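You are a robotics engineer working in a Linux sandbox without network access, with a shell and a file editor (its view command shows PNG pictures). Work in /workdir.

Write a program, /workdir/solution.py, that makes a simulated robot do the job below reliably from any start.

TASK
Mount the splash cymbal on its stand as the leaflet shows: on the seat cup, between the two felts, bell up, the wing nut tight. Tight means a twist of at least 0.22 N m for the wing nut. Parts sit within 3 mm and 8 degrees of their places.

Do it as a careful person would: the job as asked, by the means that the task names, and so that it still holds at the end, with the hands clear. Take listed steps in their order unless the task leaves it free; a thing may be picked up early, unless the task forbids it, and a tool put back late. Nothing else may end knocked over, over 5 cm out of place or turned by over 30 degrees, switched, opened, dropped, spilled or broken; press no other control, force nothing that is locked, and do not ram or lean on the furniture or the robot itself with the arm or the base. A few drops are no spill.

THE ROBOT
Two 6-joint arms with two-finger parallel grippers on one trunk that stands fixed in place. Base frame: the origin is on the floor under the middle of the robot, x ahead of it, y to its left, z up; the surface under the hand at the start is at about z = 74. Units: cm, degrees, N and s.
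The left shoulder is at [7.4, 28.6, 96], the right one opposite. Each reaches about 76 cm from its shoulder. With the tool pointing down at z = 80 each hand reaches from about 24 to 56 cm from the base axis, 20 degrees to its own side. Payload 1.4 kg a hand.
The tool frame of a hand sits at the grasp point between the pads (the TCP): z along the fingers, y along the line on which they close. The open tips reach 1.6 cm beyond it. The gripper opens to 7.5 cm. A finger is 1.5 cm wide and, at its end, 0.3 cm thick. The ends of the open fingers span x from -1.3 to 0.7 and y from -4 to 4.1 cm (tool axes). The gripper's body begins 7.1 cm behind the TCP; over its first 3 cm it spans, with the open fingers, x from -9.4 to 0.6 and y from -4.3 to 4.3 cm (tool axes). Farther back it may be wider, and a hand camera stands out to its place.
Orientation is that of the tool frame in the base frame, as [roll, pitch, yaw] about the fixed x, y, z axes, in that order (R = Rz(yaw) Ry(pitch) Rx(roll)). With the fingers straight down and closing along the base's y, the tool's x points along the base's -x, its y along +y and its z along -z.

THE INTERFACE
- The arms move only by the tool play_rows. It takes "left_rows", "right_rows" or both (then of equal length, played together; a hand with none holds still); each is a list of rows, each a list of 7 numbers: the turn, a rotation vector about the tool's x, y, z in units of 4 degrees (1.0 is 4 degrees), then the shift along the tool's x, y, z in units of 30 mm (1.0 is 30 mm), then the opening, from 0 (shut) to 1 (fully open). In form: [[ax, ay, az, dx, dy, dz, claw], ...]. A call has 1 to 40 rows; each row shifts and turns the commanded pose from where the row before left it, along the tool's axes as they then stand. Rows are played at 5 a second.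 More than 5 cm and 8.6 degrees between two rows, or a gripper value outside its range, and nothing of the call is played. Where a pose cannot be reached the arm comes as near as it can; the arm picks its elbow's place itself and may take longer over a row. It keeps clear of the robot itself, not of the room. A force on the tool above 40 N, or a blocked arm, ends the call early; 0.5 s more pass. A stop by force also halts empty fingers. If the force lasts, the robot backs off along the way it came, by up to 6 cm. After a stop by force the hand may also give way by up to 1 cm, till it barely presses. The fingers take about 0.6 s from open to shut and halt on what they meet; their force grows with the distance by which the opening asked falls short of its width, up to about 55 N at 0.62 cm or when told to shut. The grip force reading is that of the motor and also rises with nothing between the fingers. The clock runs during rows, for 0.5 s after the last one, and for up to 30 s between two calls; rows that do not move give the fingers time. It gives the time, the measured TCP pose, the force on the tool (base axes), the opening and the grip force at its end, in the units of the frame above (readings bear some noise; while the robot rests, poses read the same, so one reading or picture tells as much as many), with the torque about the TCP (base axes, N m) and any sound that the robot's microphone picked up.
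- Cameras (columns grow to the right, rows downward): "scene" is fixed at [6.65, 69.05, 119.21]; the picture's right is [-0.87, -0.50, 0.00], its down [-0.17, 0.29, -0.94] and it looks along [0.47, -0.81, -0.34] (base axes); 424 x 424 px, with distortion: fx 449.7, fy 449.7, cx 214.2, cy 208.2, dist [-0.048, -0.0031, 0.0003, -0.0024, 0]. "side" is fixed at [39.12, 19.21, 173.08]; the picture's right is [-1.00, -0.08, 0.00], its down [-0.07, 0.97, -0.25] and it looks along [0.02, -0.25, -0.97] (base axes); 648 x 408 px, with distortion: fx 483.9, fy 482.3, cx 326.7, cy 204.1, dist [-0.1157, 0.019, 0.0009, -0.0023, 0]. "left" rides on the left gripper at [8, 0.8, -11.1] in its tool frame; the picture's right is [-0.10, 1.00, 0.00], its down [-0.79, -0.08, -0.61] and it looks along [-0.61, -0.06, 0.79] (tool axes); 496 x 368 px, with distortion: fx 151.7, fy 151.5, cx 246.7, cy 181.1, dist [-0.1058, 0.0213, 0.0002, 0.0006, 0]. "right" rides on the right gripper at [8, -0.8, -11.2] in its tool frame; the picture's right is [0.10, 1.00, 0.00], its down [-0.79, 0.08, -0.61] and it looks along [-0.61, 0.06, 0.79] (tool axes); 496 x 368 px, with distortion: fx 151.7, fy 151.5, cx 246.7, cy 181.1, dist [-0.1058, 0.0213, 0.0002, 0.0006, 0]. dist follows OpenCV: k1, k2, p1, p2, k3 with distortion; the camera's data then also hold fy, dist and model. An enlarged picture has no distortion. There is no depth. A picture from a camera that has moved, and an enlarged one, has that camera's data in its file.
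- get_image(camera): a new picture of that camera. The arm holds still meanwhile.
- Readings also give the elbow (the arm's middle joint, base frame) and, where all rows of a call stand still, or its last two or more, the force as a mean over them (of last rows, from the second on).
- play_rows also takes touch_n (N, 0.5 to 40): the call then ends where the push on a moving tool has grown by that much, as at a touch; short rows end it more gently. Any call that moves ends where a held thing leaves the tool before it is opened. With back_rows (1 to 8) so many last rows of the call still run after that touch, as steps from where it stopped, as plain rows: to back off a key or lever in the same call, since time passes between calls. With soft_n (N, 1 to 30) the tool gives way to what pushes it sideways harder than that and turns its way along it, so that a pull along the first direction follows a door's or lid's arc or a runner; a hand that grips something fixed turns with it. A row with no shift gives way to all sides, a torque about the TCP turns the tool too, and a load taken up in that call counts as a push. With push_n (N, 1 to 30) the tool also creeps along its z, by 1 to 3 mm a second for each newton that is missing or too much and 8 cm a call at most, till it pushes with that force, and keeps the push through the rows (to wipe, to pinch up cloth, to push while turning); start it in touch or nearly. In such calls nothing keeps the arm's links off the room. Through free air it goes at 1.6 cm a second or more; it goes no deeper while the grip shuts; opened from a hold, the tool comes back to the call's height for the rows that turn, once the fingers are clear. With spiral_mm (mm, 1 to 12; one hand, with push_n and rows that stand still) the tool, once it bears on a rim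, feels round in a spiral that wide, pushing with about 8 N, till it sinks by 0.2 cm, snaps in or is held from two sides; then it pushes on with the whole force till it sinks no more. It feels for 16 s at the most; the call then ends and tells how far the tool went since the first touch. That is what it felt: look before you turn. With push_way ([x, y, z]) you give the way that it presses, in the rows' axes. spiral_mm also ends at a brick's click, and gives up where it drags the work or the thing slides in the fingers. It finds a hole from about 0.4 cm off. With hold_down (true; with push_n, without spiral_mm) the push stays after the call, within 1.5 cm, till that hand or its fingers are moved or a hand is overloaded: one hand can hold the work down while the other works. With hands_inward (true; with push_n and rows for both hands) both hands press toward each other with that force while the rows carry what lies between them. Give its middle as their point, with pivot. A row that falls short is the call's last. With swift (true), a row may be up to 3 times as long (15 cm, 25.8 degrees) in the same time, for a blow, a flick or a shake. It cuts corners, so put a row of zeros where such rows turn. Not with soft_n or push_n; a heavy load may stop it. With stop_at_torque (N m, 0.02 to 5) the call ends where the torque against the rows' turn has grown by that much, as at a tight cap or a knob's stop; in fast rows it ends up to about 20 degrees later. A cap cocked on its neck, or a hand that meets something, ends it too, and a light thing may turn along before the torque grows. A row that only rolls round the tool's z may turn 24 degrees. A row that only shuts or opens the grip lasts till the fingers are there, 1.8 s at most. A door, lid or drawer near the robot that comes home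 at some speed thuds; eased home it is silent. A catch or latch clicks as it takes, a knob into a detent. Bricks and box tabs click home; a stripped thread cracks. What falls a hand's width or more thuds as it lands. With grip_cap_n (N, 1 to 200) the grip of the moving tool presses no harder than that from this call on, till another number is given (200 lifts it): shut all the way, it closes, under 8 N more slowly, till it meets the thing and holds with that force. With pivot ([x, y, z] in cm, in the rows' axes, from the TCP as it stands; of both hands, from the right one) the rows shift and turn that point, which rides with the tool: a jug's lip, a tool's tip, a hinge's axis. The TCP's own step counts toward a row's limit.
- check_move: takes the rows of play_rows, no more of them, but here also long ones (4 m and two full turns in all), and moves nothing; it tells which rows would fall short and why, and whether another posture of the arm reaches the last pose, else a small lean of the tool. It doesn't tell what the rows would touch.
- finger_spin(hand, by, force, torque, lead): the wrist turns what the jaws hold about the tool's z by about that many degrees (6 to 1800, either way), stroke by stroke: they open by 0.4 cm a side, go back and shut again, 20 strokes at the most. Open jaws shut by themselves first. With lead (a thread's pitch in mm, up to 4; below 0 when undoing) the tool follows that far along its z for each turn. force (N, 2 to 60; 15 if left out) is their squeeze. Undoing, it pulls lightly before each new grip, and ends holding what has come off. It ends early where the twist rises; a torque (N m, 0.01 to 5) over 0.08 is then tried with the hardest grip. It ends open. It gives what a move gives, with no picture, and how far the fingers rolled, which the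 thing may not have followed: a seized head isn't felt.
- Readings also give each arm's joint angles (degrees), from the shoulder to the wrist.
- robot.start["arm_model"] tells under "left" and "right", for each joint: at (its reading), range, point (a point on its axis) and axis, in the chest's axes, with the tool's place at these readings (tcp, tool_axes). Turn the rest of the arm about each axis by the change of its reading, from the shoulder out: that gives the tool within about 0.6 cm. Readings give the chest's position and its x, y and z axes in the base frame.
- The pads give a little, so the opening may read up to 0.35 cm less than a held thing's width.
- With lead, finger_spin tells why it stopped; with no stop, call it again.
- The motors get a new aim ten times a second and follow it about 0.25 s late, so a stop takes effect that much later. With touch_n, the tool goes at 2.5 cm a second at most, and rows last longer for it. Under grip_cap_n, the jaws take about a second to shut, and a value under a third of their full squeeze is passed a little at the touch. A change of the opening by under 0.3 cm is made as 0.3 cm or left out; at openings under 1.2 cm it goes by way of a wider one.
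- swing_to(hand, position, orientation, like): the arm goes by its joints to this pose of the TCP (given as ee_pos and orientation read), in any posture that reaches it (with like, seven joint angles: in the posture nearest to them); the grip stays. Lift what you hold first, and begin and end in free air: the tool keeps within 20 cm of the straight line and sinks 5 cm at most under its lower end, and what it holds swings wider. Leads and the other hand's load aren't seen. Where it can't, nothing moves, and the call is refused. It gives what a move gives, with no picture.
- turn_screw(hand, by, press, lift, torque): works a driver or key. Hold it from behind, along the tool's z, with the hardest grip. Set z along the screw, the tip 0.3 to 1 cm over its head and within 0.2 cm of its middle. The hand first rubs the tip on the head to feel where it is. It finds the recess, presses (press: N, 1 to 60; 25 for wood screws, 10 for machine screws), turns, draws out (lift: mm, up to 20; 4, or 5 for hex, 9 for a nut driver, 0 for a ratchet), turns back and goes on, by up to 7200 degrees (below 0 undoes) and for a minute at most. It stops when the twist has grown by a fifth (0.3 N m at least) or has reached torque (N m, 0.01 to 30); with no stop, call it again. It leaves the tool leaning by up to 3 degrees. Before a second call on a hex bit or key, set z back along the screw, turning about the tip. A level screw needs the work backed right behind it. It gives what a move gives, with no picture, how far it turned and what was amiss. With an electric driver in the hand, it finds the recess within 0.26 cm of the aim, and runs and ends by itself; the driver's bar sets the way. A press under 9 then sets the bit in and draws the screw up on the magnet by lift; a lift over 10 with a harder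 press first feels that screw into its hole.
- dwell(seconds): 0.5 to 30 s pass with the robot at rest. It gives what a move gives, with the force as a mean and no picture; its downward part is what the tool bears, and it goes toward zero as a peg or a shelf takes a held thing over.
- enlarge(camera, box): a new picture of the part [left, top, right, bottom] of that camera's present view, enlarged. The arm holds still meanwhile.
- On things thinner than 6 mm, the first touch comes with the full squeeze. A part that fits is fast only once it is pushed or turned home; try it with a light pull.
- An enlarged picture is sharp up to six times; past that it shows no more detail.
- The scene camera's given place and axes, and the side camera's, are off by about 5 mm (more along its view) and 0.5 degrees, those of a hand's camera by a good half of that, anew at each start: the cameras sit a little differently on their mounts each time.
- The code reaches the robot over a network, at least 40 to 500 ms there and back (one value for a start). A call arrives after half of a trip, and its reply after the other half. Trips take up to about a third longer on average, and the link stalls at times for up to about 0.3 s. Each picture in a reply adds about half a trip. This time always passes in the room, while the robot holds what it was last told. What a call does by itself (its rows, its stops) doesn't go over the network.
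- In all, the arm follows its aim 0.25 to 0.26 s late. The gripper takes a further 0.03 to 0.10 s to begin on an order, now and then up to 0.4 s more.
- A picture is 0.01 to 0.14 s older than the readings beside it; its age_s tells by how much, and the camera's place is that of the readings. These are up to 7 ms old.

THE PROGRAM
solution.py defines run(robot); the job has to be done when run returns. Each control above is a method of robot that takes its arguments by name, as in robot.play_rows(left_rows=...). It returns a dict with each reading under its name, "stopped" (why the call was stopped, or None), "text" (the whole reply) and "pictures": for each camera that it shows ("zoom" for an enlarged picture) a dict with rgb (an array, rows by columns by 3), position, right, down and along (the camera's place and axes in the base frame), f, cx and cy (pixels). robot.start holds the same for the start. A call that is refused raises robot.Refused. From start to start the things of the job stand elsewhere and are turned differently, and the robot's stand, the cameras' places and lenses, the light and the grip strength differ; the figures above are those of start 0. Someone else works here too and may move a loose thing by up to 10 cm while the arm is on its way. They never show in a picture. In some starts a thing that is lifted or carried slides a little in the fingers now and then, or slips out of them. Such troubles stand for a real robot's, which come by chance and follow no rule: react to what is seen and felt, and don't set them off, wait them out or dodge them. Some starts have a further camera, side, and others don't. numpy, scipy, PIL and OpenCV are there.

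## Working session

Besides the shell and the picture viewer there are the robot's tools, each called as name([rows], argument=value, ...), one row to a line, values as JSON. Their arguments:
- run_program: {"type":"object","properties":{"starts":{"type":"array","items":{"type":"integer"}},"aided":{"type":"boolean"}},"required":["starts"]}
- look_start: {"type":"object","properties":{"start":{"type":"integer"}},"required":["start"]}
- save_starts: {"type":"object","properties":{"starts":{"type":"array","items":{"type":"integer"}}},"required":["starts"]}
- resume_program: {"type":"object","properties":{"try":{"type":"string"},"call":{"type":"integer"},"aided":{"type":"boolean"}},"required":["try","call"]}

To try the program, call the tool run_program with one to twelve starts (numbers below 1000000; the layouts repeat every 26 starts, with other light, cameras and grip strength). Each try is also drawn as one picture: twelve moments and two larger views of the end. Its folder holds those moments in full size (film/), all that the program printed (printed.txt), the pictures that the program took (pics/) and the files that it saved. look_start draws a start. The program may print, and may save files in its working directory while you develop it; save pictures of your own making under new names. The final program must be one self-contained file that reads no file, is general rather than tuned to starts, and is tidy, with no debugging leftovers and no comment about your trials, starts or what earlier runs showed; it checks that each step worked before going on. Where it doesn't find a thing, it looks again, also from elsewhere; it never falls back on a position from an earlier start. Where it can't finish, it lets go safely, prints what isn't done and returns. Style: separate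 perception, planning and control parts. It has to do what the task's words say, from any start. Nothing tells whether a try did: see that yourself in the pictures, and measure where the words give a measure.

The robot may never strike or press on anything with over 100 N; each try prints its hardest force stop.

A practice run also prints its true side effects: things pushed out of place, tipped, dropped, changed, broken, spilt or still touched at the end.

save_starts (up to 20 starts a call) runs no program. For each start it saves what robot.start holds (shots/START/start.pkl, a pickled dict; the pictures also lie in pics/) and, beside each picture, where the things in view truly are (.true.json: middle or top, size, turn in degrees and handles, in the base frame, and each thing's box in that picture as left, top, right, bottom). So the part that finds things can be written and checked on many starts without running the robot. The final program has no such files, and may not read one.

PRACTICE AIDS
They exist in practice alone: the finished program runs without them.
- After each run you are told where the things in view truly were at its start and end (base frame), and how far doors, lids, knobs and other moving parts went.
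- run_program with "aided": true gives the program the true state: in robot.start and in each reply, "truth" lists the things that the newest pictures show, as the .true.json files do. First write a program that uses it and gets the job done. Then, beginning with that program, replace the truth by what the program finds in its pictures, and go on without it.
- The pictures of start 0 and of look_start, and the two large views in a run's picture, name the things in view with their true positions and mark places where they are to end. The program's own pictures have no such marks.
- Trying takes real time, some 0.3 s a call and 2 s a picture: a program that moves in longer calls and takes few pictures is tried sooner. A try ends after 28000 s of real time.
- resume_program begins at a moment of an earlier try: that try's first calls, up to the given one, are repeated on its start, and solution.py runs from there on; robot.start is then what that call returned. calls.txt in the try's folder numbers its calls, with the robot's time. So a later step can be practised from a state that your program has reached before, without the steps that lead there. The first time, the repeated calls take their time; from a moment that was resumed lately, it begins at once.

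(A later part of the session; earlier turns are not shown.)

```bash
cd /workdir; cat src/e_*.py
```

```text
# ======================================================================================
# Planning
# ======================================================================================

LYING = 40  # the tilt from which a part has to be stood up


class Setback(Exception):
    """A step did not work out."""


class Chain:
    """Forward and inverse kinematics of one arm, for many postures at once."""
    JOINTS = [0, 1, 3, 4, 5, 6]

    def __init__(self, start, side):
        model = start["arm_model"][side]
        chest = Pose(start["chest position"], np.array(start["chest axes"]).T)
        self.home = np.radians(model["at"])[self.JOINTS]
        self.low, self.high = np.radians(model["range"])[self.JOINTS].T
        self.points = chest.out(model["point"])[self.JOINTS]
        self.axes = unit(np.array(model["axis"]) @ chest.R.T)[self.JOINTS]
        self.tool = Pose(chest.out(model["tcp"]), turn(turn_of(chest.R @ np.array(model["tool_axes"]).T)))

    def frames(self, q):
        """Tool position, tool axes, Jacobian and joint places for each row of q."""
        q = np.atleast_2d(q)
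        R, t = np.tile(np.eye(3), (len(q), 1, 1)), np.zeros((len(q), 3))
        points, axes = [], []
        for point, axis, angle in zip(self.points, self.axes, (q - self.home).T):
            points.append(R @ point + t)
            axes.append(R @ axis)
            R = R @ turn(angle[:, None] * axis)
            t = points[-1] - R @ point
        p, points, axes = R @ self.tool.p + t, np.stack(points, 1), np.stack(axes, 1)
        jacobian = np.concatenate([np.cross(axes, p[:, None] - points), axes], 2).transpose(0, 2, 1)
        return p, R @ self.tool.R, jacobian, points

    def poses(self, q):
        return [Pose(p, R) for p, R in zip(*self.frames(q)[:2])]

    def solve(self, poses, seed):
        """Joint angles for each pose, and how far they fall short of it."""
        goal_p, goal_R = np.array([a.p for a in poses]), np.array([a.R for a in poses])
        q = np.broadcast_to(seed, (len(poses), 6)).copy()
        weight = np.array([1, 1, 1, 20, 20, 20.0])
        for _ in range(60):
            p, R, jacobian, _ = self.frames(q)
            miss = np.c_[goal_p - p, turn_of(goal_R @ R.transpose(0, 2, 1))] * weight
            if abs(miss).max() < 1e-4:
                break
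            Jt = jacobian.transpose(0, 2, 1) * weight
            step = np.linalg.solve(Jt @ Jt.transpose(0, 2, 1) + 0.05 * np.eye(6), Jt @ miss[..., None])[..., 0]
            q = np.clip(q + step / np.maximum(abs(step).max(1, keepdims=True) / 0.3, 1), self.low, self.high)
        return q, np.linalg.norm(miss, axis=1)

    def margin(self, q):
        """Degrees to the nearest joint limit."""
        return np.degrees(np.minimum(q - self.low, self.high - q).min(-1))

    def azimuth(self, p):
        return bearing(p - self.points[0])


def way_in(kind, pose):
    """The poses that lead to a grip; the first is the one to look from."""
    if kind is CYMBAL:
        outside = pose.shifted(-3.5 * pose.R[:, 0] * [1, 1, 0])
        return [outside.shifted(3 * UP), outside, pose]
    return [pose.shifted(4 * UP), pose.shifted(1.2 * UP), pose]


def way_out(kind, pose):
    return way_in(kind, pose)[1::-1] if kind is CYMBAL else [pose.shifted(2.4 * UP)]


def upright(hand, held, place):
    """The pose to which a hand has to go so that what it holds stands upright at a place."""
    return Pose(place, turn_between(held.R[:, 2], UP) @ held.R) @ held.inv() @ hand


def astride(nut, azimuth, lean):
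    """The pose from which a nut on the rod is turned."""
    R = leaning(azimuth, lean)
    return Pose(nut.pose.out(1.4 * UP) - R @ NUT.pad, R)


def cheapest(options, complaint):
    """The option with the least cost, which is its first entry; gives the other entries."""
    options = [option for option in options if np.isfinite(option[0])]
    if not options:
        raise Setback(complaint)
    return min(options, key=lambda option: option[0])[1:]


class Planner:
    """Chooses hand poses that the arms reach and that keep clear of the scene."""
    CLEAR = 2.5  # room round a travelling hand
    DETOURS = [(0, 0), (5, 0), (11, 0), (18, 0), (0, 6), (6, 7), (13, 9), (21, 9)]  # up, back
    VIEWPOINTS = [(-16, 18, 24, -10, 18), (-5, 25, 20, -25, 25), (-20, 9, 22, 0, 12)]  # from the board; azimuth, lean

    def __init__(self, scene):
        self.scene = scene

    def margins(self, arm, poses):
        """Degrees to the nearest joint limit at each pose; below zero where it is out of reach."""
        q, short = arm.joints_for(poses)
        return np.where(short < 0.02, arm.chain.margin(q), -1)

    def heights(self, solids, poses):
        corners = np.vstack([solid.points for solid in solids])
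        placed = np.array([pose.out(corners) for pose in poses])
        return (placed[..., 2] - self.scene.ground(placed)).min(1)

    def room(self, arm, solids, poses, apart):
        """The distance from some solids to the leaflet and to all things but one, at each pose."""
        things = self.scene.cover(arm.hand) + self.scene.fixtures
        points = np.vstack([thing.points() for thing in things if thing is not apart])
        corners = np.vstack([solid.points for solid in solids])
        placed = np.array([self.scene.board.pose.into(pose.out(corners)) for pose in poses])
        leaflet = (LEAFLET_GAP + 0.5 * placed[..., 2] - placed[..., 0]).min(1)
        local = np.array([pose.into(points) for pose in poses])
        return np.min([leaflet] + [solid.distance(local).min(1) for solid in solids], axis=0)

    def crowding(self, arm, legs):
        """By how much a route comes too near to anything; near its ends less room will do."""
        solids = hand_solids(arm.width) + [HAND_CAMERA]
        if arm.load:
            solids.append(Hull(arm.pose.into(arm.load.points())))
        path = np.vstack([np.linspace(a, b, int(np.degrees(abs(b - a).max()) / 3) + 2) for a, b in zip(legs, legs[1:])])
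        poses = arm.bias.true_poses(path)
        room = np.minimum(self.room(arm, solids, poses, arm.load), self.heights(solids, poses))
        way = np.r_[0, np.cumsum(length(np.diff([pose.p for pose in poses], axis=0)))]
        needed = np.minimum(room[0] + 0.1 * way, room[-1] + 0.1 * (way[-1] - way)) - 0.1
        return max((np.minimum(needed, self.CLEAR) - room).max(), 0)

    def route(self, arm, goal):
        """Postures that lead to a goal, by way of points above or behind both ends where need be."""
        ends = []
        for pose in arm.pose, goal:
            backward = -unit(pose.R[:, 2] * [1, 1, 0])
            q, short = arm.joints_for([pose.shifted(up * UP + back * backward) for up, back in self.DETOURS])
            ends.append(q[short < 0.02])
        if short[0] >= 0.02:
            raise Setback(f"the {arm.side} arm does not reach its goal")
        routes = [np.array([arm.q, a, b, ends[1][0]]) for a, b in product([arm.q, *ends[0]], ends[1])]
        efforts = [length(np.diff(legs, axis=0)).sum() for legs in routes]
        best, least = None, np.inf
        for i in np.argsort(efforts):
            if efforts[i] < least and (cost := efforts[i] + 3 * self.crowding(arm, routes[i])) < least:
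                best, least = routes[i], cost
        if self.crowding(arm, best) > self.CLEAR - 0.5:
            raise Setback(f"the {arm.side} arm has no clear way")
        return [b for a, b in zip(best, best[1:]) if length(b - a) > 0.003]

    def swivel(self, arm, poses, centre):
        """The middle and the half width of the turns about a vertical axis that keep some poses in reach."""
        yaws = np.arange(0, 360, 5)
        margins = self.margins(arm, [pose.turned(yawed(yaw), centre) for yaw in yaws for pose in poses])
        blocked = yaws[margins.reshape(len(yaws), -1).min(1) < 3]
        gaps = np.diff(np.r_[blocked, blocked[0] + 360])
        return wrapped(blocked[gaps.argmax()] + gaps.max() / 2), gaps.max() / 2 - 5

    def threading(self, arm, kind, hand, held):
        """The pose that holds a part over the rod, and the half width of the arm's swivel there.

        It lies in the middle of the swivel; for the nut, at the end from which it is screwed on.
        """
        top = self.scene.on_rod(ROD_TOP - kind.hole)
        poses = [upright(hand, held, top + height * UP) for height in (2.2, -kind.depth)]
        middle, half = self.swivel(arm, poses, top)
        return poses[0].turned(yawed(middle + np.clip(half - 5, 0, 50) * (kind is NUT)), top), half

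    def grips(self, arm, part, azimuths, leans):
        """Poses that close on a part, each with its cost."""
        kind, solids = part.kind, hand_solids(part.kind.opening) + [HAND_CAMERA]
        axes = [leaning(azimuth, lean, kind.roll * arm.sign) for azimuth, lean in product(azimuths, leans)]
        poses = [Pose(part.hold - R @ kind.pad, R) for R in axes]
        lifts = np.maximum(0.2 - self.heights(solids, poses), 0)
        ways = [way_in(kind, pose.shifted(lift * UP)) for pose, lift in zip(poses, lifts)]
        margins = self.margins(arm, [pose for way in ways for pose in way[::2]]).reshape(-1, 2).min(1)
        for way, lift, margin in zip(ways, lifts, margins):
            if margin > 2 and lift < 0.5 and (room := self.room(arm, solids, way, part).min()) > 0.15:
                stretch = length(part.hold - arm.chain.points[0])
                yield 3 / np.sqrt(margin) + 2 * max(1.5 - room, 0) + stretch / 30, way[-1]

    def grasp(self, part):
        """The arm and the pose with which an upright part is best taken to the rod."""
        kind, options = part.kind, []
        azimuths = bearing(part.pose.R[:, 0]) + np.array([-90, 90]) if kind is NUT else range(-180, 180, 10)
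        for arm, lean in product(self.scene.arms, kind.leans):
            for cost, pose in sorted(self.grips(arm, part, azimuths, [lean]), key=lambda grip: grip[0])[:1]:
                _, half = self.threading(arm, kind, pose, part.gripped(pose))
                narrow = max((60 if kind is NUT else 25) - half, 0) / 10 if half >= 0 else np.inf
                options.append((cost + narrow + abs(lean - kind.leans[0]) / 15, arm, pose))
        return cheapest(options, f"the {kind.name} cannot be gripped")

    def setting_down(self, arm, part, hand, held):
        """Poses that put a part down at its origin, each with its cost.

        A part that leans a little falls upright by itself. One that cannot be stood up at once
        is laid with its top toward the robot, from where it can.
        """
        solids = hand_solids(part.kind.opening) + [HAND_CAMERA]
        level, leaning_axis = upright(hand, held, part.origin), unit(np.cross(UP, held.R[:, 2]))
        ground = self.scene.ground(part.origin) + PEG_HEIGHT * (part.kind is CYMBAL)
        outward = unit((part.origin - arm.chain.points[0]) * [1, 1, 0])
        poses, costs = [], []
        for tilt, yaw in product((0, 10, 20, 30, held.tilt()), range(0, 360, 15)):
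            pose = level.turned(yawed(yaw) @ turn(leaning_axis * np.radians(tilt)), part.origin)
            placed = Thing(part.solids, pose @ hand.inv() @ held)
            poses.append(pose.shifted((ground + 0.1 - placed.points()[:, 2].min()) * UP))
            costs.append(tilt / 10 + (tilt > LYING) * 4 * (1 + placed.pose.R[:, 2] @ outward))
        margins = np.minimum(*(self.margins(arm, [pose.shifted(up * UP) for pose in poses]) for up in (0, 4)))
        for pose, cost, margin, height in zip(poses, costs, margins, self.heights(solids, poses)):
            if margin > 2 and height > 0.05 and (room := self.room(arm, solids, [pose], part)[0]) > 0.15:
                yield cost + 3 / np.sqrt(margin) + 2 * max(1.5 - room, 0) + 3 * max(0.8 - height, 0), pose

    def righting(self, part):
        """The arm and the pose with which a lying part is best taken to be stood up."""
        azimuth, options = bearing(part.pose.R[:, 2]), []
        for arm in self.scene.arms:
            for cost, pose in [*self.grips(arm, part, [azimuth], (-35, -28, -20, 25)),
                               *self.grips(arm, part, [azimuth + 180], (46, 42))]:
                endings = [ending for ending, _ in self.setting_down(arm, part, pose, part.pose)]
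                options.append((cost + min(endings, default=np.inf), arm, pose))
        return cheapest(options, f"the {part.kind.name} cannot be stood up")

    def strokes(self, nut):
        """The arm, the lean and the range of azimuths with which the nut is best turned."""
        options = []
        for arm, lean in product(self.scene.arms, (33, 40, 47)):
            pose = astride(nut, 0, lean)
            middle, half = self.swivel(arm, [pose.shifted(up * UP) for up in (-1.2, 1.8)], nut.pose.p)
            if half >= 50 and self.margins(arm, [astride(nut, middle, lean).shifted(3 * UP)])[0] > 2:
                options.append((lean / 7 + max(70 - half, 0) / 10, arm, lean, middle - 45, middle + min(half, 55)))
        return cheapest(options, "the wing nut is out of reach")

    def post(self, arm):
        """From where a hand watches the other one work at the rod."""
        place = self.scene.on_rod(ROD_TOP) + [-2, 19 * arm.sign, 4]
        poses = [Pose(place, leaning(-15 * arm.sign, lean)) for lean in (28, 38, 48)]
        return poses[np.minimum(self.margins(arm, poses), 8).argmax()]

    def viewpoints(self, part):
        arms = sorted(self.scene.arms, key=lambda arm: length(arm.chain.points[0] - part.pose.p))
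        for (x, y, z, azimuth, lean), arm in product(self.VIEWPOINTS, arms):
            pose = Pose(self.scene.board.pose.p + [x, y * arm.sign, z], leaning(azimuth * arm.sign, lean))
            if self.margins(arm, [pose])[0] > 2:
                yield arm, pose

    @staticmethod
    def rest(arm):
        return Pose([28, 36 * arm.sign, 100], leaning(0, 18))
```

```bash
cd /workdir; cat src/f_*.py
```

```text
# ======================================================================================
# Control: the arms
# ======================================================================================

class Bias:
    """Kalman filter for how the true hand pose differs from what the motors read.

    State: joint offsets, a steady pose offset, and a local one that fades as the arm moves on.
    """
    SAG = np.radians([0, 0.54, 0, 2.5, 0, 0]) / 30
    LOCAL = spread(0.13, 0.2) ** 2

    def __init__(self, chain, q):
        self.chain, self.q = chain, q
        self.x = np.zeros(18)
        joints = np.radians([0.8, 0.7, 0.5, 2.6, 1.1, 2.0])
        mix = np.eye(18)
        mix[6:9, :6] = -chain.frames(q)[2][0, :3]
        self.P = mix @ np.diag(np.r_[joints ** 2, spread(0.5, 0.4) ** 2, self.LOCAL]) @ mix.T

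    def joint_offsets(self, q):
        p, R, jacobian, _ = self.chain.frames(q)
        lever = jacobian[:, 2] + np.cross(jacobian[:, 3:].transpose(0, 2, 1), -15 * R[:, None, :, 2])[..., 2]
        return self.x[:6] - self.SAG * lever

    def true_poses(self, q):
        return [pose.moved(self.x[6:12] + self.x[12:]) for pose in self.chain.poses(q + self.joint_offsets(q))]

    def joints_for(self, poses, seed):
        offset = self.x[6:12] + self.x[12:]
        q, short = self.chain.solve([pose.moved(-offset) for pose in poses], seed)
        return q - self.joint_offsets(q), short

    def advance(self, q):
        keep = np.exp(-np.linalg.norm(q - self.q) / 0.6 - 0.02)
        fade = np.r_[np.ones(12), np.full(6, keep)]
        self.q, self.x = q, fade * self.x
        self.P = self.P * np.outer(fade, fade) + np.diag(np.r_[np.zeros(12), self.LOCAL * (1 - keep ** 2)])

    def sensitivity(self):
        return np.c_[self.chain.frames(self.q + self.x[:6])[2][0], np.eye(6), np.eye(6)]

    def sigma(self):
        H = self.sensitivity()
        return np.sqrt(np.diag(H @ self.P @ H.T))

    def observe(self, pose, covariance):
        H = self.sensitivity()
        gain = self.P @ H.T @ np.linalg.inv(H @ self.P @ H.T + covariance)
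        start, self.P = self.x, self.P - gain @ H @ self.P
        for _ in range(3):
            self.x = start + gain @ (pose.minus(self.true_poses(self.q)[0]) + H @ (self.x - start))


class Friction:
    """Each joint trails its aim by centre + band * direction; both are learnt while it moves."""

    def __init__(self):
        self.band = np.radians([0.25, 0.7, 0.6, 0.45, 0.35, 0.3])
        self.x = np.c_[np.zeros(6), self.band]
        self.P = np.array([np.diag([b, 0.3 * b]) ** 2 for b in self.band])

    def lag(self, direction):
        return self.x[:, 0] + self.x[:, 1] * direction

    def learn(self, lag, direction, moved):
        drift = min(np.linalg.norm(moved) / 0.5, 1)
        for j, b in enumerate(self.band):
            self.P[j] += np.diag([0.3 * b, 0.08 * b]) ** 2 * (drift + 0.01)
            h = np.array([1, direction[j]])
            surprise = lag[j] - h @ self.x[j]
            if abs(direction[j]) == 1 and (abs(moved[j]) > np.radians(0.08) or surprise * direction[j] > 0):
                gain = self.P[j] @ h / (h @ self.P[j] @ h + np.radians(0.05) ** 2)
                self.x[j] += gain * surprise
                self.P[j] -= np.outer(gain, h @ self.P[j])


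class Arm:
    """One arm with its gripper; poses are true ones, as the pictures tell them."""
    OPENING = 7.5
    STIFFNESS = np.array([80, 80, 80, 12, 10, 10])  # of the joints, N m per radian

    def __init__(self, robot, side):
        self.robot, self.side, self.sign = robot, side, 1 if side == "left" else -1
        self.chain = Chain(robot.start, side)
        self.friction = Friction()
        self.reply, self.q = robot.start, self.chain.home
        self.q = self.read_joints()
        self.bias = Bias(self.chain, self.q)
        self.hand = Thing([])
        self.calibrated = False
        self.mount = self.read_pose().inv() @ camera_pose(robot.start["pictures"][side])
        self.aim, self.aim_q = self.read_pose(), self.q
        self.direction = np.zeros(6)
        self.claw = 1.0
        self.load = None
        self.update(robot.start)

    def reading(self, name):
        return self.reply[f"{self.side}_{name}"]

    @property
    def width(self):
        return self.reading("width")

    @property
    def pose(self):
        return self.hand.pose

    def read_pose(self):
        turned = Rotation.from_euler("xyz", self.reading("orientation"), degrees=True)
        return Pose(self.reading("ee_pos"), turned.as_matrix())

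    def read_joints(self):
        return self.chain.solve([self.read_pose()], np.radians(self.reading("joint angles"))[Chain.JOINTS])[0][0]

    def update(self, reply):
        self.reply = reply
        self.q = self.read_joints()
        self.bias.advance(self.q)
        self.hand.solids = hand_solids(self.width)
        self.place_hand(self.bias.true_poses(self.q)[0])

    def place_hand(self, pose):
        if self.load is not None:
            self.load.pose = pose @ self.hand.pose.inv() @ self.load.pose
        self.hand.pose = pose

    def observe(self, pose, covariance):
        self.bias.observe(pose, covariance + np.diag(spread(0.005, 0.02) ** 2))
        self.place_hand(self.bias.true_poses(self.q)[0])

    def joints_for(self, poses, nearby=False):
        return self.bias.joints_for(poses, self.q if nearby else self.chain.home)

    def play(self, rows, **options):
        """Play rows; a stop, a shortfall or the loss of the load is a setback."""
        for first in range(0, len(rows), 40):
            reply = self.robot.play_rows(**{self.side + "_rows": rows[first:first + 40]}, **options)
            self.update(reply)
            trouble = reply["stopped"] or "out of reach" in reply["text"] and "a pose was out of reach"
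            if trouble:
                self.aim, self.aim_q, self.direction = self.read_pose(), self.q, np.zeros(6)
            if self.load and self.width < self.load.kind.widths[0] / 2:
                lost = self.unload()
                lost.known = False
                trouble = f"the {lost.kind.name} left the fingers"
            if trouble:
                raise Setback(trouble)

    def row_to(self, aim):
        """Rows that take the commanded pose to aim, each within the allowed step."""
        step = self.aim.inv() @ aim
        turning = turn_of(step.R)
        n = int(max(np.linalg.norm(step.p) / 4.5, np.degrees(np.linalg.norm(turning)) / 8)) + 1
        self.aim = aim
        return [[*map(float, np.degrees(turning) / n / 4), *map(float, step.p @ turn(turning * k / n) / n / 3),
                 float(self.claw)] for k in range(n)]

    def command(self, aims):
        self.play([row for aim in self.chain.poses(np.array([*aims, aims[-1]])) for row in self.row_to(aim)])

    def follow(self, path, free=True):
        """Run through joint postures, leading each joint by its friction."""
        before = last = self.q
        aims = []
        for q in path:
            moving = abs(q - last) > np.radians(0.03)
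            self.direction = np.where(moving, np.sign(q - last), self.direction)
            self.aim_q = np.where(moving, q + self.friction.lag(self.direction), self.aim_q)
            last = np.where(moving, q, last)
            aims.append(np.clip(self.aim_q, self.chain.low + 0.01, self.chain.high - 0.01))
        self.command(aims)
        if free:
            self.friction.learn(self.aim_q - self.q, self.direction, self.q - before)

    @staticmethod
    def easing(steps):
        return (1 - np.cos(np.linspace(0, np.pi, int(1.5 * steps) + 3)[1:])) / 2

    def travel(self, q):
        """Go to a posture by the joints."""
        reach = length(self.chain.poses(q)[0].p - self.read_pose().p)
        steps = self.easing(max(np.degrees(abs(q - self.q).max()) / 5, reach / 2.5))
        self.follow(self.q + steps[:, None] * (q - self.q))

    def trace(self, poses, free=True):
        path, short = self.joints_for(poses, nearby=True)
        if short.max() > 0.3:
            raise Setback(f"the {self.side} arm does not reach a pose")
        self.follow(path, free)

    def move(self, pose, free=True):
        """Go to a pose along a straight line; free tells that nothing is touched on the way."""
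        way = pose.minus(self.pose)
        steps = self.easing(max(length(way[:3]) / 1.5, np.degrees(length(way[3:])) / 4))
        self.trace([self.pose.moved(s * way) for s in steps], free)

    def settle(self, pose, within, tries=4):
        """Move to a pose and take out what the friction leaves over."""
        for _ in range(tries):
            miss = pose.minus(self.pose)
            if length(miss[:3]) > within or np.degrees(length(miss[3:])) > 10 * within:
                self.move(pose)

    def press(self, poses, point, pushes):
        """Run through poses while pushing down on a point, by aiming the soft joints beyond them."""
        path = self.joints_for(poses, nearby=True)[0]
        forces = -np.outer(pushes, UP)
        wrenches = np.c_[forces, np.cross(point - np.array([pose.p for pose in poses]), forces)] / 100
        self.follow(path + np.einsum("nij,ni->nj", self.chain.frames(path)[2], wrenches) / self.STIFFNESS, False)

    def relax(self):
        """Stop pushing: aim at where the arm is."""
        aims = np.linspace(self.aim_q, self.q, 4)[1:]
        self.aim_q, self.direction = self.q, np.zeros(6)
        self.command(aims)

    def grip(self, width, force=200):
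        self.claw = width / self.OPENING
        self.play([[0, 0, 0, 0, 0, 0, float(self.claw)]] * 2, grip_cap_n=force)

    def take(self, part):
        """Shut on a part; tells whether the fingers met what they should."""
        self.grip(0, part.kind.squeeze)
        if not part.kind.widths[0] < self.width < part.kind.widths[1]:
            return False
        self.load, part.pose = part, part.gripped(self.pose)
        if part.kind is FELT:
            part.scale = np.array([1, self.width / (2 * FELT.radius), 1])
        return True

    def unload(self):
        part, self.load = self.load, None
        part.scale = np.ones(3)
        return part
```

```bash
cd /workdir; cat src/g_*.py; cat dev/dbg.py; cat dev/build.py
```

```text
# ======================================================================================
# Control: the job
# ======================================================================================

class Job:
    ATTEMPTS = 6
    TIGHT = 0.4  # N m beyond the joints' friction, well over the 0.22 N m asked for
    LIGHT, FIRM = 3.0, 14.0  # N on the nut; the firm push keeps the loose stand from turning along
    SURVEYS = [(30, 18, 99, -10, 18), (34, 22, 103, -15, 28), (26, 24, 101, -20, 12)]  # left hand; azimuth, lean

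    def __init__(self, robot):
        self.arms = [Arm(robot, "right"), Arm(robot, "left")]
        self.scene = Scene(self.arms)
        self.planner = Planner(self.scene)
        self.surveyed = self.tight = False
        self.twists = []

    def do(self):
        self.persevere(self.survey)
        for part in self.scene.parts[:-1]:
            self.persevere(self.mount, part)
        self.persevere(self.fasten, self.scene.parts[-1])

    def persevere(self, step, *arguments):
        for attempt in range(1, self.ATTEMPTS + 1):
            try:
                self.let_go()
                return step(*arguments)
            except Setback as setback:
                print(f"Setback: {setback}.")
                if attempt == self.ATTEMPTS:
                    raise

    def withdraw(self):
        """Put down what is held and take the hands away."""
        for arm in self.arms if self.surveyed else ():
            self.go(arm, self.planner.rest(arm))

    def undone(self):
        steps = [f"the {part.kind.name} is not mounted" for part in self.scene.parts if not part.mounted]
        return steps + ["the wing nut is not tight"] * (not self.tight)

    # Getting about and finding things

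    def other(self, arm):
        return self.arms[arm is self.arms[0]]

    def go(self, arm, pose):
        for q in self.planner.route(arm, pose):
            arm.travel(q)

    def survey(self):
        scene = self.scene
        for x, y, z, azimuth, lean in self.SURVEYS:
            for arm in sorted(self.arms, key=lambda arm: arm.sign * arm.pose.p[1]):
                arm.travel(arm.joints_for([Pose([x, y * arm.sign, z], leaning(azimuth * arm.sign, lean))])[0][0])
            views = {arm: wide_view(arm) for arm in self.arms}
            for arm, view in views.items():
                if not arm.calibrated:
                    calibrate_camera(arm, view)
            if all(arm.calibrated for arm in self.arms) and scene.find_board(list(views.values())):
                break
        else:
            raise Setback("the board was not found")
        self.surveyed = True
        for part in sorted([scene.stand, *scene.parts], key=lambda part: "brass dark red edge".index(part.kind.look)):
            for arm in self.arms[::-1] if part.kind is CYMBAL else self.arms:
                if scene.find(part, arm, views[arm]):
                    break
        felts = [part for part in scene.parts if part.kind is FELT]
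        if all(felt.known for felt in felts):
            nearer_first = sorted((felt.pose for felt in felts), key=lambda pose: length(pose.p - scene.stand.pose.p))
            for felt, pose in zip(felts, nearer_first):
                felt.pose, felt.origin = pose, pose.p

    def seek(self, part):
        """Look from one place after another for a part that is not known; on the rod first, if it was there."""
        scene = self.scene
        if not part.known and part is not scene.stand and length(part.hole - scene.on_rod(ROD_TOP)) < 8:
            for arm in self.arms:
                self.go(arm, self.planner.post(arm))
            scene.find_on_rod(part, self.arms)
        for arm, pose in () if part.known else self.planner.viewpoints(part):
            self.go(arm, pose)
            if scene.find(part, arm, scene.look(arm)):
                break
        if not part.known:
            raise Setback(f"the {part.kind.name} was not found")

    def check_stand(self):
        if not self.scene.stand.known:
            raise Setback("the stand is not where it was")

    # Taking and putting down

    def fetch(self, arm, part, pose):
        """Take a part with a planned grip, and lift it."""
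        kind, offset = part.kind, part.pose.inv() @ pose
        self.go(self.other(arm), self.planner.post(self.other(arm)))
        arm.grip(kind.opening)
        self.go(arm, way_in(kind, pose)[0])
        wide = self.scene.look(arm)
        self.check_stand()
        if not self.scene.confirm(part, arm, wide):
            self.scene.find(part, arm, wide)
            raise Setback(f"the {kind.name} is not where it was")
        pose = part.pose @ offset
        for waypoint in way_in(kind, pose)[1:]:
            arm.settle(waypoint, 0.13)
        if not arm.take(part):
            self.back_off(arm, kind)
            raise Setback(f"the grip missed the {kind.name}")
        arm.move(arm.pose.shifted(5 * UP))

    def back_off(self, arm, kind):
        """Open the fingers and take them off the part."""
        if arm.load:
            arm.unload()
        arm.grip(kind.opening)
        for waypoint in way_out(kind, arm.pose):
            arm.move(waypoint)

    def put_down(self, arm):
        """Stand the held part where it came from."""
        part = arm.load
        pose, = cheapest(self.planner.setting_down(arm, part, arm.pose, part.pose),
                         f"the {part.kind.name} cannot be put down")
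        self.go(arm, pose.shifted(4 * UP))
        self.scene.look(arm)
        arm.settle(pose.shifted(UP), 0.15)
        arm.move(pose, free=False)
        self.back_off(arm, part.kind)
        self.scene.find(part, arm, self.scene.look(arm))

    def stand_up(self, part):
        for _ in range(3):
            if part.pose.tilt() < LYING:
                return
            arm, pose = self.planner.righting(part)
            self.fetch(arm, part, pose)
            self.put_down(arm)
            self.seek(part)
        if part.pose.tilt() > LYING:
            raise Setback(f"the {part.kind.name} does not stay upright")

    def let_go(self):
        """Free both hands after a setback."""
        for arm in self.arms:
            part = arm.load
            if part and part.mounted:
                arm.relax()
                self.back_off(arm, part.kind)
            elif part:
                lift = self.scene.on_rod(ROD_TOP + 1.5)[2] - part.hole[2]
                if lift > 0 and length((part.hole - self.scene.stand.pose.p)[:2]) < 2:
                    arm.move(arm.pose.shifted(lift * UP), free=False)
                self.put_down(arm)

    # Putting a part on the rod

    def mount(self, part):
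        self.seek(self.scene.stand)
        self.seek(part)
        if not part.mounted:
            self.stand_up(part)
            arm, pose = self.planner.grasp(part)
            self.fetch(arm, part, pose)
            self.thread(arm, part)
            self.back_off(arm, part.kind)
            self.check_seat(part, self.arms)

    def holding(self, arm, height):
        """The pose that holds the load upright with its hole at a height over the rod's top."""
        return upright(arm.pose, arm.load.pose, self.scene.on_rod(ROD_TOP + height - arm.load.kind.hole))

    def measure(self, arm):
        """Where the hole of the load is, from the rod's top."""
        part = arm.load
        seen = self.scene.gauge(part, self.arms)
        self.check_stand()
        if not seen:
            raise Setback(f"the {part.kind.name} is not seen in the fingers")
        return part.hole - self.scene.on_rod(ROD_TOP)

    def thread(self, arm, part):
        """Bring the held part over the rod and down on it."""
        for _ in range(4):
            self.go(arm, self.planner.threading(arm, part.kind, arm.pose, part.pose)[0])
            self.measure(arm)
            self.centre(arm)
            if self.lower(arm) and (part.kind is not NUT or self.engage(arm)):
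                part.mounted = True
                return
            arm.move(self.holding(arm, 1.5), free=False)
        raise Setback(f"the {part.kind.name} does not go on the rod")

    def centre(self, arm):
        for _ in range(4):
            arm.settle(self.holding(arm, 1.2), 0.08)
            arm.move(self.holding(arm, 0.5))
            if length(self.measure(arm)[:2]) < 0.15 and arm.load.pose.tilt() < 3:
                return
        raise Setback(f"the {arm.load.kind.name} does not stay over the rod")

    def lower(self, arm):
        """Let the load down the rod in steps; tells whether it got all the way."""
        part, depth = arm.load, arm.load.kind.depth
        for height in np.linspace(0.1, -depth, int(depth / 0.7) + 2):
            arm.move(self.holding(arm, height), free=False)
            if part.hole[2] > self.scene.on_rod(ROD_TOP + height + 0.45)[2]:
                return False
        miss = self.measure(arm)
        return length(miss[:2]) < 0.3 and miss[2] < 0.4 - depth

    def check_seat(self, part, arms):
        self.scene.find_on_rod(part, arms)
        if not part.mounted:
            raise Setback(f"the {part.kind.name} is not on its seat")

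    # Screwing the nut on

    def fasten(self, nut):
        self.mount(nut)
        arm, lean, low, high = self.planner.strokes(nut)
        self.go(self.other(arm), self.planner.rest(self.other(arm)))
        arm.grip(arm.OPENING)
        self.go(arm, astride(nut, low + 45, lean).shifted(2.5 * UP))
        self.check_seat(nut, [arm])
        arm.move(astride(nut, low + 45, lean))
        for _ in range(40):
            if self.stroke(arm, nut, lean, low, high):
                break
        else:
            raise Setback("the wing nut does not get tight")
        self.back_off(arm, NUT)
        self.check_seat(nut, [arm])
        if nut.pose.p[2] > self.scene.on_rod(nut.seat + 0.3)[2]:
            raise Setback("the wing nut sticks before it meets the felt")
        self.tight = True

    def engage(self, arm):
        """Turn the held nut onto the thread; tells whether it then resists a light pull."""
        middle, half = self.planner.swivel(arm, [arm.pose, *way_out(NUT, arm.pose)], arm.load.pose.p)
        self.screw(arm, min(half - middle, 110))
        height = arm.pose.p[2]
        arm.move(arm.pose.shifted(0.9 * UP), free=False)
        caught = arm.pose.p[2] - height < 0.5
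        arm.relax()
        return caught

    def stroke(self, arm, nut, lean, low, high):
        """Swing back, grip the nut by its hub or its wing tips and turn it on; tells whether it is tight."""
        now = bearing(arm.pose.R[:, 2])
        start = high - (high - bearing(nut.pose.R[:, 0])) % 90
        arm.trace([astride(nut, now + s * (start - now), lean) for s in arm.easing(abs(start - now) / 8)])
        self.check_seat(nut, [arm])
        start += wrapped(bearing(nut.pose.R[:, 0]) - start, 90)
        arm.settle(astride(nut, min(start, high + 3), lean), 0.15, 2)
        arm.grip(0)
        tight = False
        if min(abs(arm.width - 2 * half) for half in (HUB_RADIUS, NUT.radius)) < 0.4:
            arm.load = nut
            tight = self.screw(arm, start - low)
            arm.unload()
        arm.grip(arm.OPENING)
        return tight

    def screw(self, arm, angle):
        """Turn the held nut clockwise by an angle at the most; tells whether it has got tight."""
        nut = arm.load
        start, point = arm.pose, nut.hold
        idle = np.median(self.twists + [0.05] * 3)
        near = nut.pose.p[2] < self.scene.on_rod(nut.seat + 0.3)[2]
        turned = push = twist = 0
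        while turned < angle and twist < self.TIGHT:
            step = min(np.clip((self.TIGHT - twist) / 0.025, 5, 15), angle - turned) if push else 0
            pushes = np.linspace(push, self.FIRM if near or twist > 0.12 else max(push, self.LIGHT), 4)[1:]
            angles = np.linspace(turned, turned + step, 4)[1:]
            arm.press([start.turned(yawed(-a), point) for a in angles], point, pushes)
            turned, push, twist = turned + step, pushes[-1], arm.reading("torque")[2] - idle
            if step and not near:
                self.twists.append(twist + idle)
        arm.relax()
        return twist >= self.TIGHT


def run(robot):
    job = Job(robot)
    for step in job.do, job.let_go, job.withdraw:
        try:
            step()
        except (Setback, robot.Refused) as trouble:
            print(f"Stopped: {trouble}.")
    print("Not done: " + ", ".join(job.undone()) + "." if job.undone() else "The cymbal is mounted.")
# ---- development harness ----
import pickle, sys, os
np.set_printoptions(precision=2,suppress=True,linewidth=170)
class Spy:
    def __init__(s,robot): s.r=robot; s.start=robot.start; s.n=0; s.truth={}; s.Refused=robot.Refused; s.note(robot.start)
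    def note(s,r):
        seen={}
        for t in r.get('truth') or []: seen.setdefault(t['name'],[]).append(t)
        s.truth.update(seen)
    def __getattr__(s,k):
        if k.startswith('__') or k=='r': raise AttributeError(k)
        f=getattr(s.r,k)
        def g(**kw):
            r=f(**kw); s.n+=1; s.note(r)
            if k not in('get_image','enlarge'):
                extra=[l for l in r['text'].split('\n') if l and not l.startswith(('time_s','left_','right_','chest','right joints','left joints','stops so far')) and 'stops so far' not in l]
                if extra or r['stopped']: print('   !!',s.n,str(extra)[:300])
            return r
        return g
    def __getstate__(s): return dict(n=s.n,truth=s.truth)
    def __setstate__(s,d): s.__dict__.update(d)
    def T(s,name): return ' '.join(f"{t['centre']} yaw{t['yaw']} tilt{t['tilt']}" for t in s.truth.get(name,[]))
def overlay(view, traces, scale=2):
    im = cv2.resize((255*(view.rgb[..., ::-1]/255)**.75).astype(np.uint8), None, fx=scale, fy=scale, interpolation=cv2.INTER_CUBIC)
    for t in traces:
        if t.view is not view: continue
        for u, g in zip(t.uv, getattr(t, 'good', np.ones(len(t.uv), bool))):
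            cv2.circle(im, (int(((u[0] + .5) * scale - .5) * 16), int(((u[1] + .5) * scale - .5) * 16)), 7, (0, 255, 0) if g else (255, 0, 255), -1, cv2.LINE_AA, 4)
    return im
LAST=[]; NSAVE=[0]
_refine=refine
def refine(*a,**k):
    r=_refine(*a,**k); LAST[:]=r[0]; return r
def shot(tag,views=None,traces=None):
    traces=LAST if traces is None else traces
    views=views or list({id(t.view):t.view for t in traces}.values())
    os.makedirs('ov',exist_ok=True)
    for v in views:
        NSAVE[0]+=1; cv2.imwrite(f'ov/{NSAVE[0]:03d}_{tag}.jpg',overlay(v,traces),[1,90])
Pose.__repr__=lambda s:f'{s.p} t{np.degrees(np.arcsin(s.R[:2,2]))}'
def state(a,tag=''):
    print(f'#{a.robot.n}',tag,a.side[0],a.pose.p,'lag',a.aim.p-a.read_pose().p,'F',a.reading('wrist_force'),'T',a.reading('torque'),'w',a.width,a.reading('grasp_force'))
class Pk(pickle.Pickler):
    def reducer_override(s,o):
        if isinstance(o,Kind): return (eval,('__import__("builtins").DEVG["%s"]'%{'stand':'STAND','seat cup':'CUP','felt':'FELT','cymbal':'CYMBAL','wing nut':'NUT'}[o.name],))
        if isinstance(o,type) and globals().get(o.__name__) is o: return (eval,('__import__("builtins").DEVG["%s"]'%o.__name__,))
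        return NotImplemented
import builtins; builtins.DEVG=globals()
def save(obj,spy,tag):
    for a in obj.arms: a.reply={k:v for k,v in a.reply.items() if k!='pictures'}
    Pk(open(f'state_{spy.n}_{tag}.pkl','wb')).dump(obj); print('saved',spy.n,tag)
def load(path,robot):
    obj=pickle.load(open(path,'rb')); spy=obj.arms[0].robot; spy.r=robot; spy.start=robot.start; spy.Refused=robot.Refused
    return obj,spy

NAMES={'seat cup':'seat cup','wing nut':'wing nut','felt':'cymbal felt','cymbal':'splash cymbal','stand':'cymbal stand'}
SPY=[None]
def al(P): return f'az{bearing(P.R[:,2]):.0f} l{np.degrees(np.arccos(-P.R[2,2])):.0f}'
def log(*a): print(f'#{SPY[0].n}',*a)
def tru(p):
    T=SPY[0].truth.get(NAMES[p.kind.name])
    if not T: return ''
    t=min(T,key=lambda t:length(np.array(t['centre'])-p.middle)); return f"| truth {t['centre']} y{t['yaw']} t{t['tilt']}"
def hook(cls,name,after=None,before=None):
    f=getattr(cls,name)
    def g(*a,**k):
        c=before(*a,**k) if before else None
        r=f(*a,**k)
        if after: after(r,c,*a,**k)
        return r
    setattr(cls,name,g)
BEST=[0]
hook(Scene,'best_of',lambda r,c,*a:BEST.__setitem__(0,r))
def _find(r,c,s,p,a,w): log('find',p.kind.name,a.side[0],r,f'{BEST[0]:.2f}',p.middle,f't{p.pose.tilt():.0f} y{bearing(p.pose.R[:,0]):.0f}',tru(p)); shot('find_'+p.kind.name,traces=s.traces([LAST[0].view],[p]) if LAST else []); (not r) and shot('findwide',[w],[])
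hook(Scene,'find',_find)
hook(Scene,'find_board',lambda r,c,s,v:(log('board',r,s.board.pose.p,f'{bearing(s.board.pose.R[:,0]):.1f} {agreement(LAST):.2f}'),shot('board')))
def _look(r,c,s,a):
    b,t=agreement(LAST,s.board),agreement(LAST,s.stand); d=a.pose.minus(c)
    if b<.62 or t<.4 or length(d[:3])>.5 or VERB: log('look',a.side[0],f'board {b:.2f} stand {t:.2f} d',d[:3],np.degrees(d[3:])); shot('look',[r])
hook(Scene,'look',_look,lambda s,a:a.pose)
hook(Scene,'confirm',lambda r,c,s,p,a,w:(log('confirm',p.kind.name,a.side[0],al(a.pose),r,f'{agreement(LAST):.2f}',p.pose.p-c.p,f't{p.pose.tilt():.0f}'),shot('confirm')),lambda s,p,a,w:p.pose)
def _gauge(r,c,s,p,arms,groups=None):
    log('gauge',p.kind.name,r,f'{agreement(LAST,p):.2f} rod {agreement(LAST,s.stand):.2f} hole',p.hole-s.on_rod(ROD_TOP),f't{p.pose.tilt():.1f} y{bearing(p.pose.R[:,0]):.0f} d',p.pose.p-c.p,tru(p))
    if len(arms)>1 or agreement(LAST,p)<.6 or VERB: shot('gauge',[v for v in {id(t.view):t.view for t in LAST}.values() if v.f[0]>160])
hook(Scene,'gauge',_gauge,lambda s,p,*a:p.pose)
hook(Arm,'take',lambda r,c,a,p:log('take',r,'w',a.width,'F',a.reading('wrist_force'),'off',c),lambda a,p:a.pose.into(p.hold)-p.kind.pad)
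hook(Job,'lower',lambda r,c,j,a:log('lower',r,al(a.pose),'F',a.reading('wrist_force'),'w',a.width))
hook(Job,'engage',lambda r,c,j,a:log('engage',r,RISE))
TW=[]; RISE=[0]
hook(Arm,'move',lambda r,c,a,*x,**k:RISE.__setitem__(0,round(float(a.pose.p[2]-c),2)),lambda a,*x,**k:a.pose.p[2])
hook(Arm,'press',lambda r,c,a,*x:TW.append((a.reading('torque')[2],*a.reading('wrist_force'))))
def _screw(r,c,j,a,g):
    T=np.array(TW); log('screw',a.side[0],r,c,'->',al(a.pose),'w',a.width,'T',T[:,0],'Fz',T[-1,3],f'lat {length(T[:,1:3]).max():.1f}',SPY[0].T('cymbal stand')); TW.clear()
hook(Job,'screw',_screw,lambda j,a,g:al(a.pose))
def _step(j,step,*a):
    if SAVE: save(j,SPY[0],step.__name__+(str(j.scene.parts.index(a[0])) if a else ''))
hook(Job,'persevere',None,_step)
FL=[]
hook(Arm,'follow',lambda r,c,a,path,free=True:FL.append(dict(n=SPY[0].n,side=a.side,q0=c[0],aim0=c[1],x=c[2],path=np.array(path),aim=a.aim_q,q=a.q,dir=a.direction,free=free,J=a.chain.frames(a.q)[2][0],load=a.load and a.load.kind.name,F=a.reading('wrist_force'),T=a.reading('torque'))),lambda a,*x,**k:(a.q,a.aim_q,a.friction.x.copy()))
VERB=False; SAVE=True
_run=run
def run(robot):
    SPY[0]=Spy(robot); _run(SPY[0]); pickle.dump(FL,open('follow.pkl','wb')); log('end',SPY[0].r.dwell(seconds=.5)['time_s'])
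def resume(robot,path):
    job,SPY[0]=load(path,robot); return job
import sys,glob
src=''.join(open(f).read() for f in sorted(glob.glob('/workdir/src/*.py')))
open('/workdir/dev/core2.py','w').write(src)
for extra in sys.argv[1:]: src+='\n'+open(f'/workdir/dev/{extra}.py').read()
open('/workdir/solution.py','w').write(src.rstrip()+'\n')
compile(src,'solution.py','exec')
```

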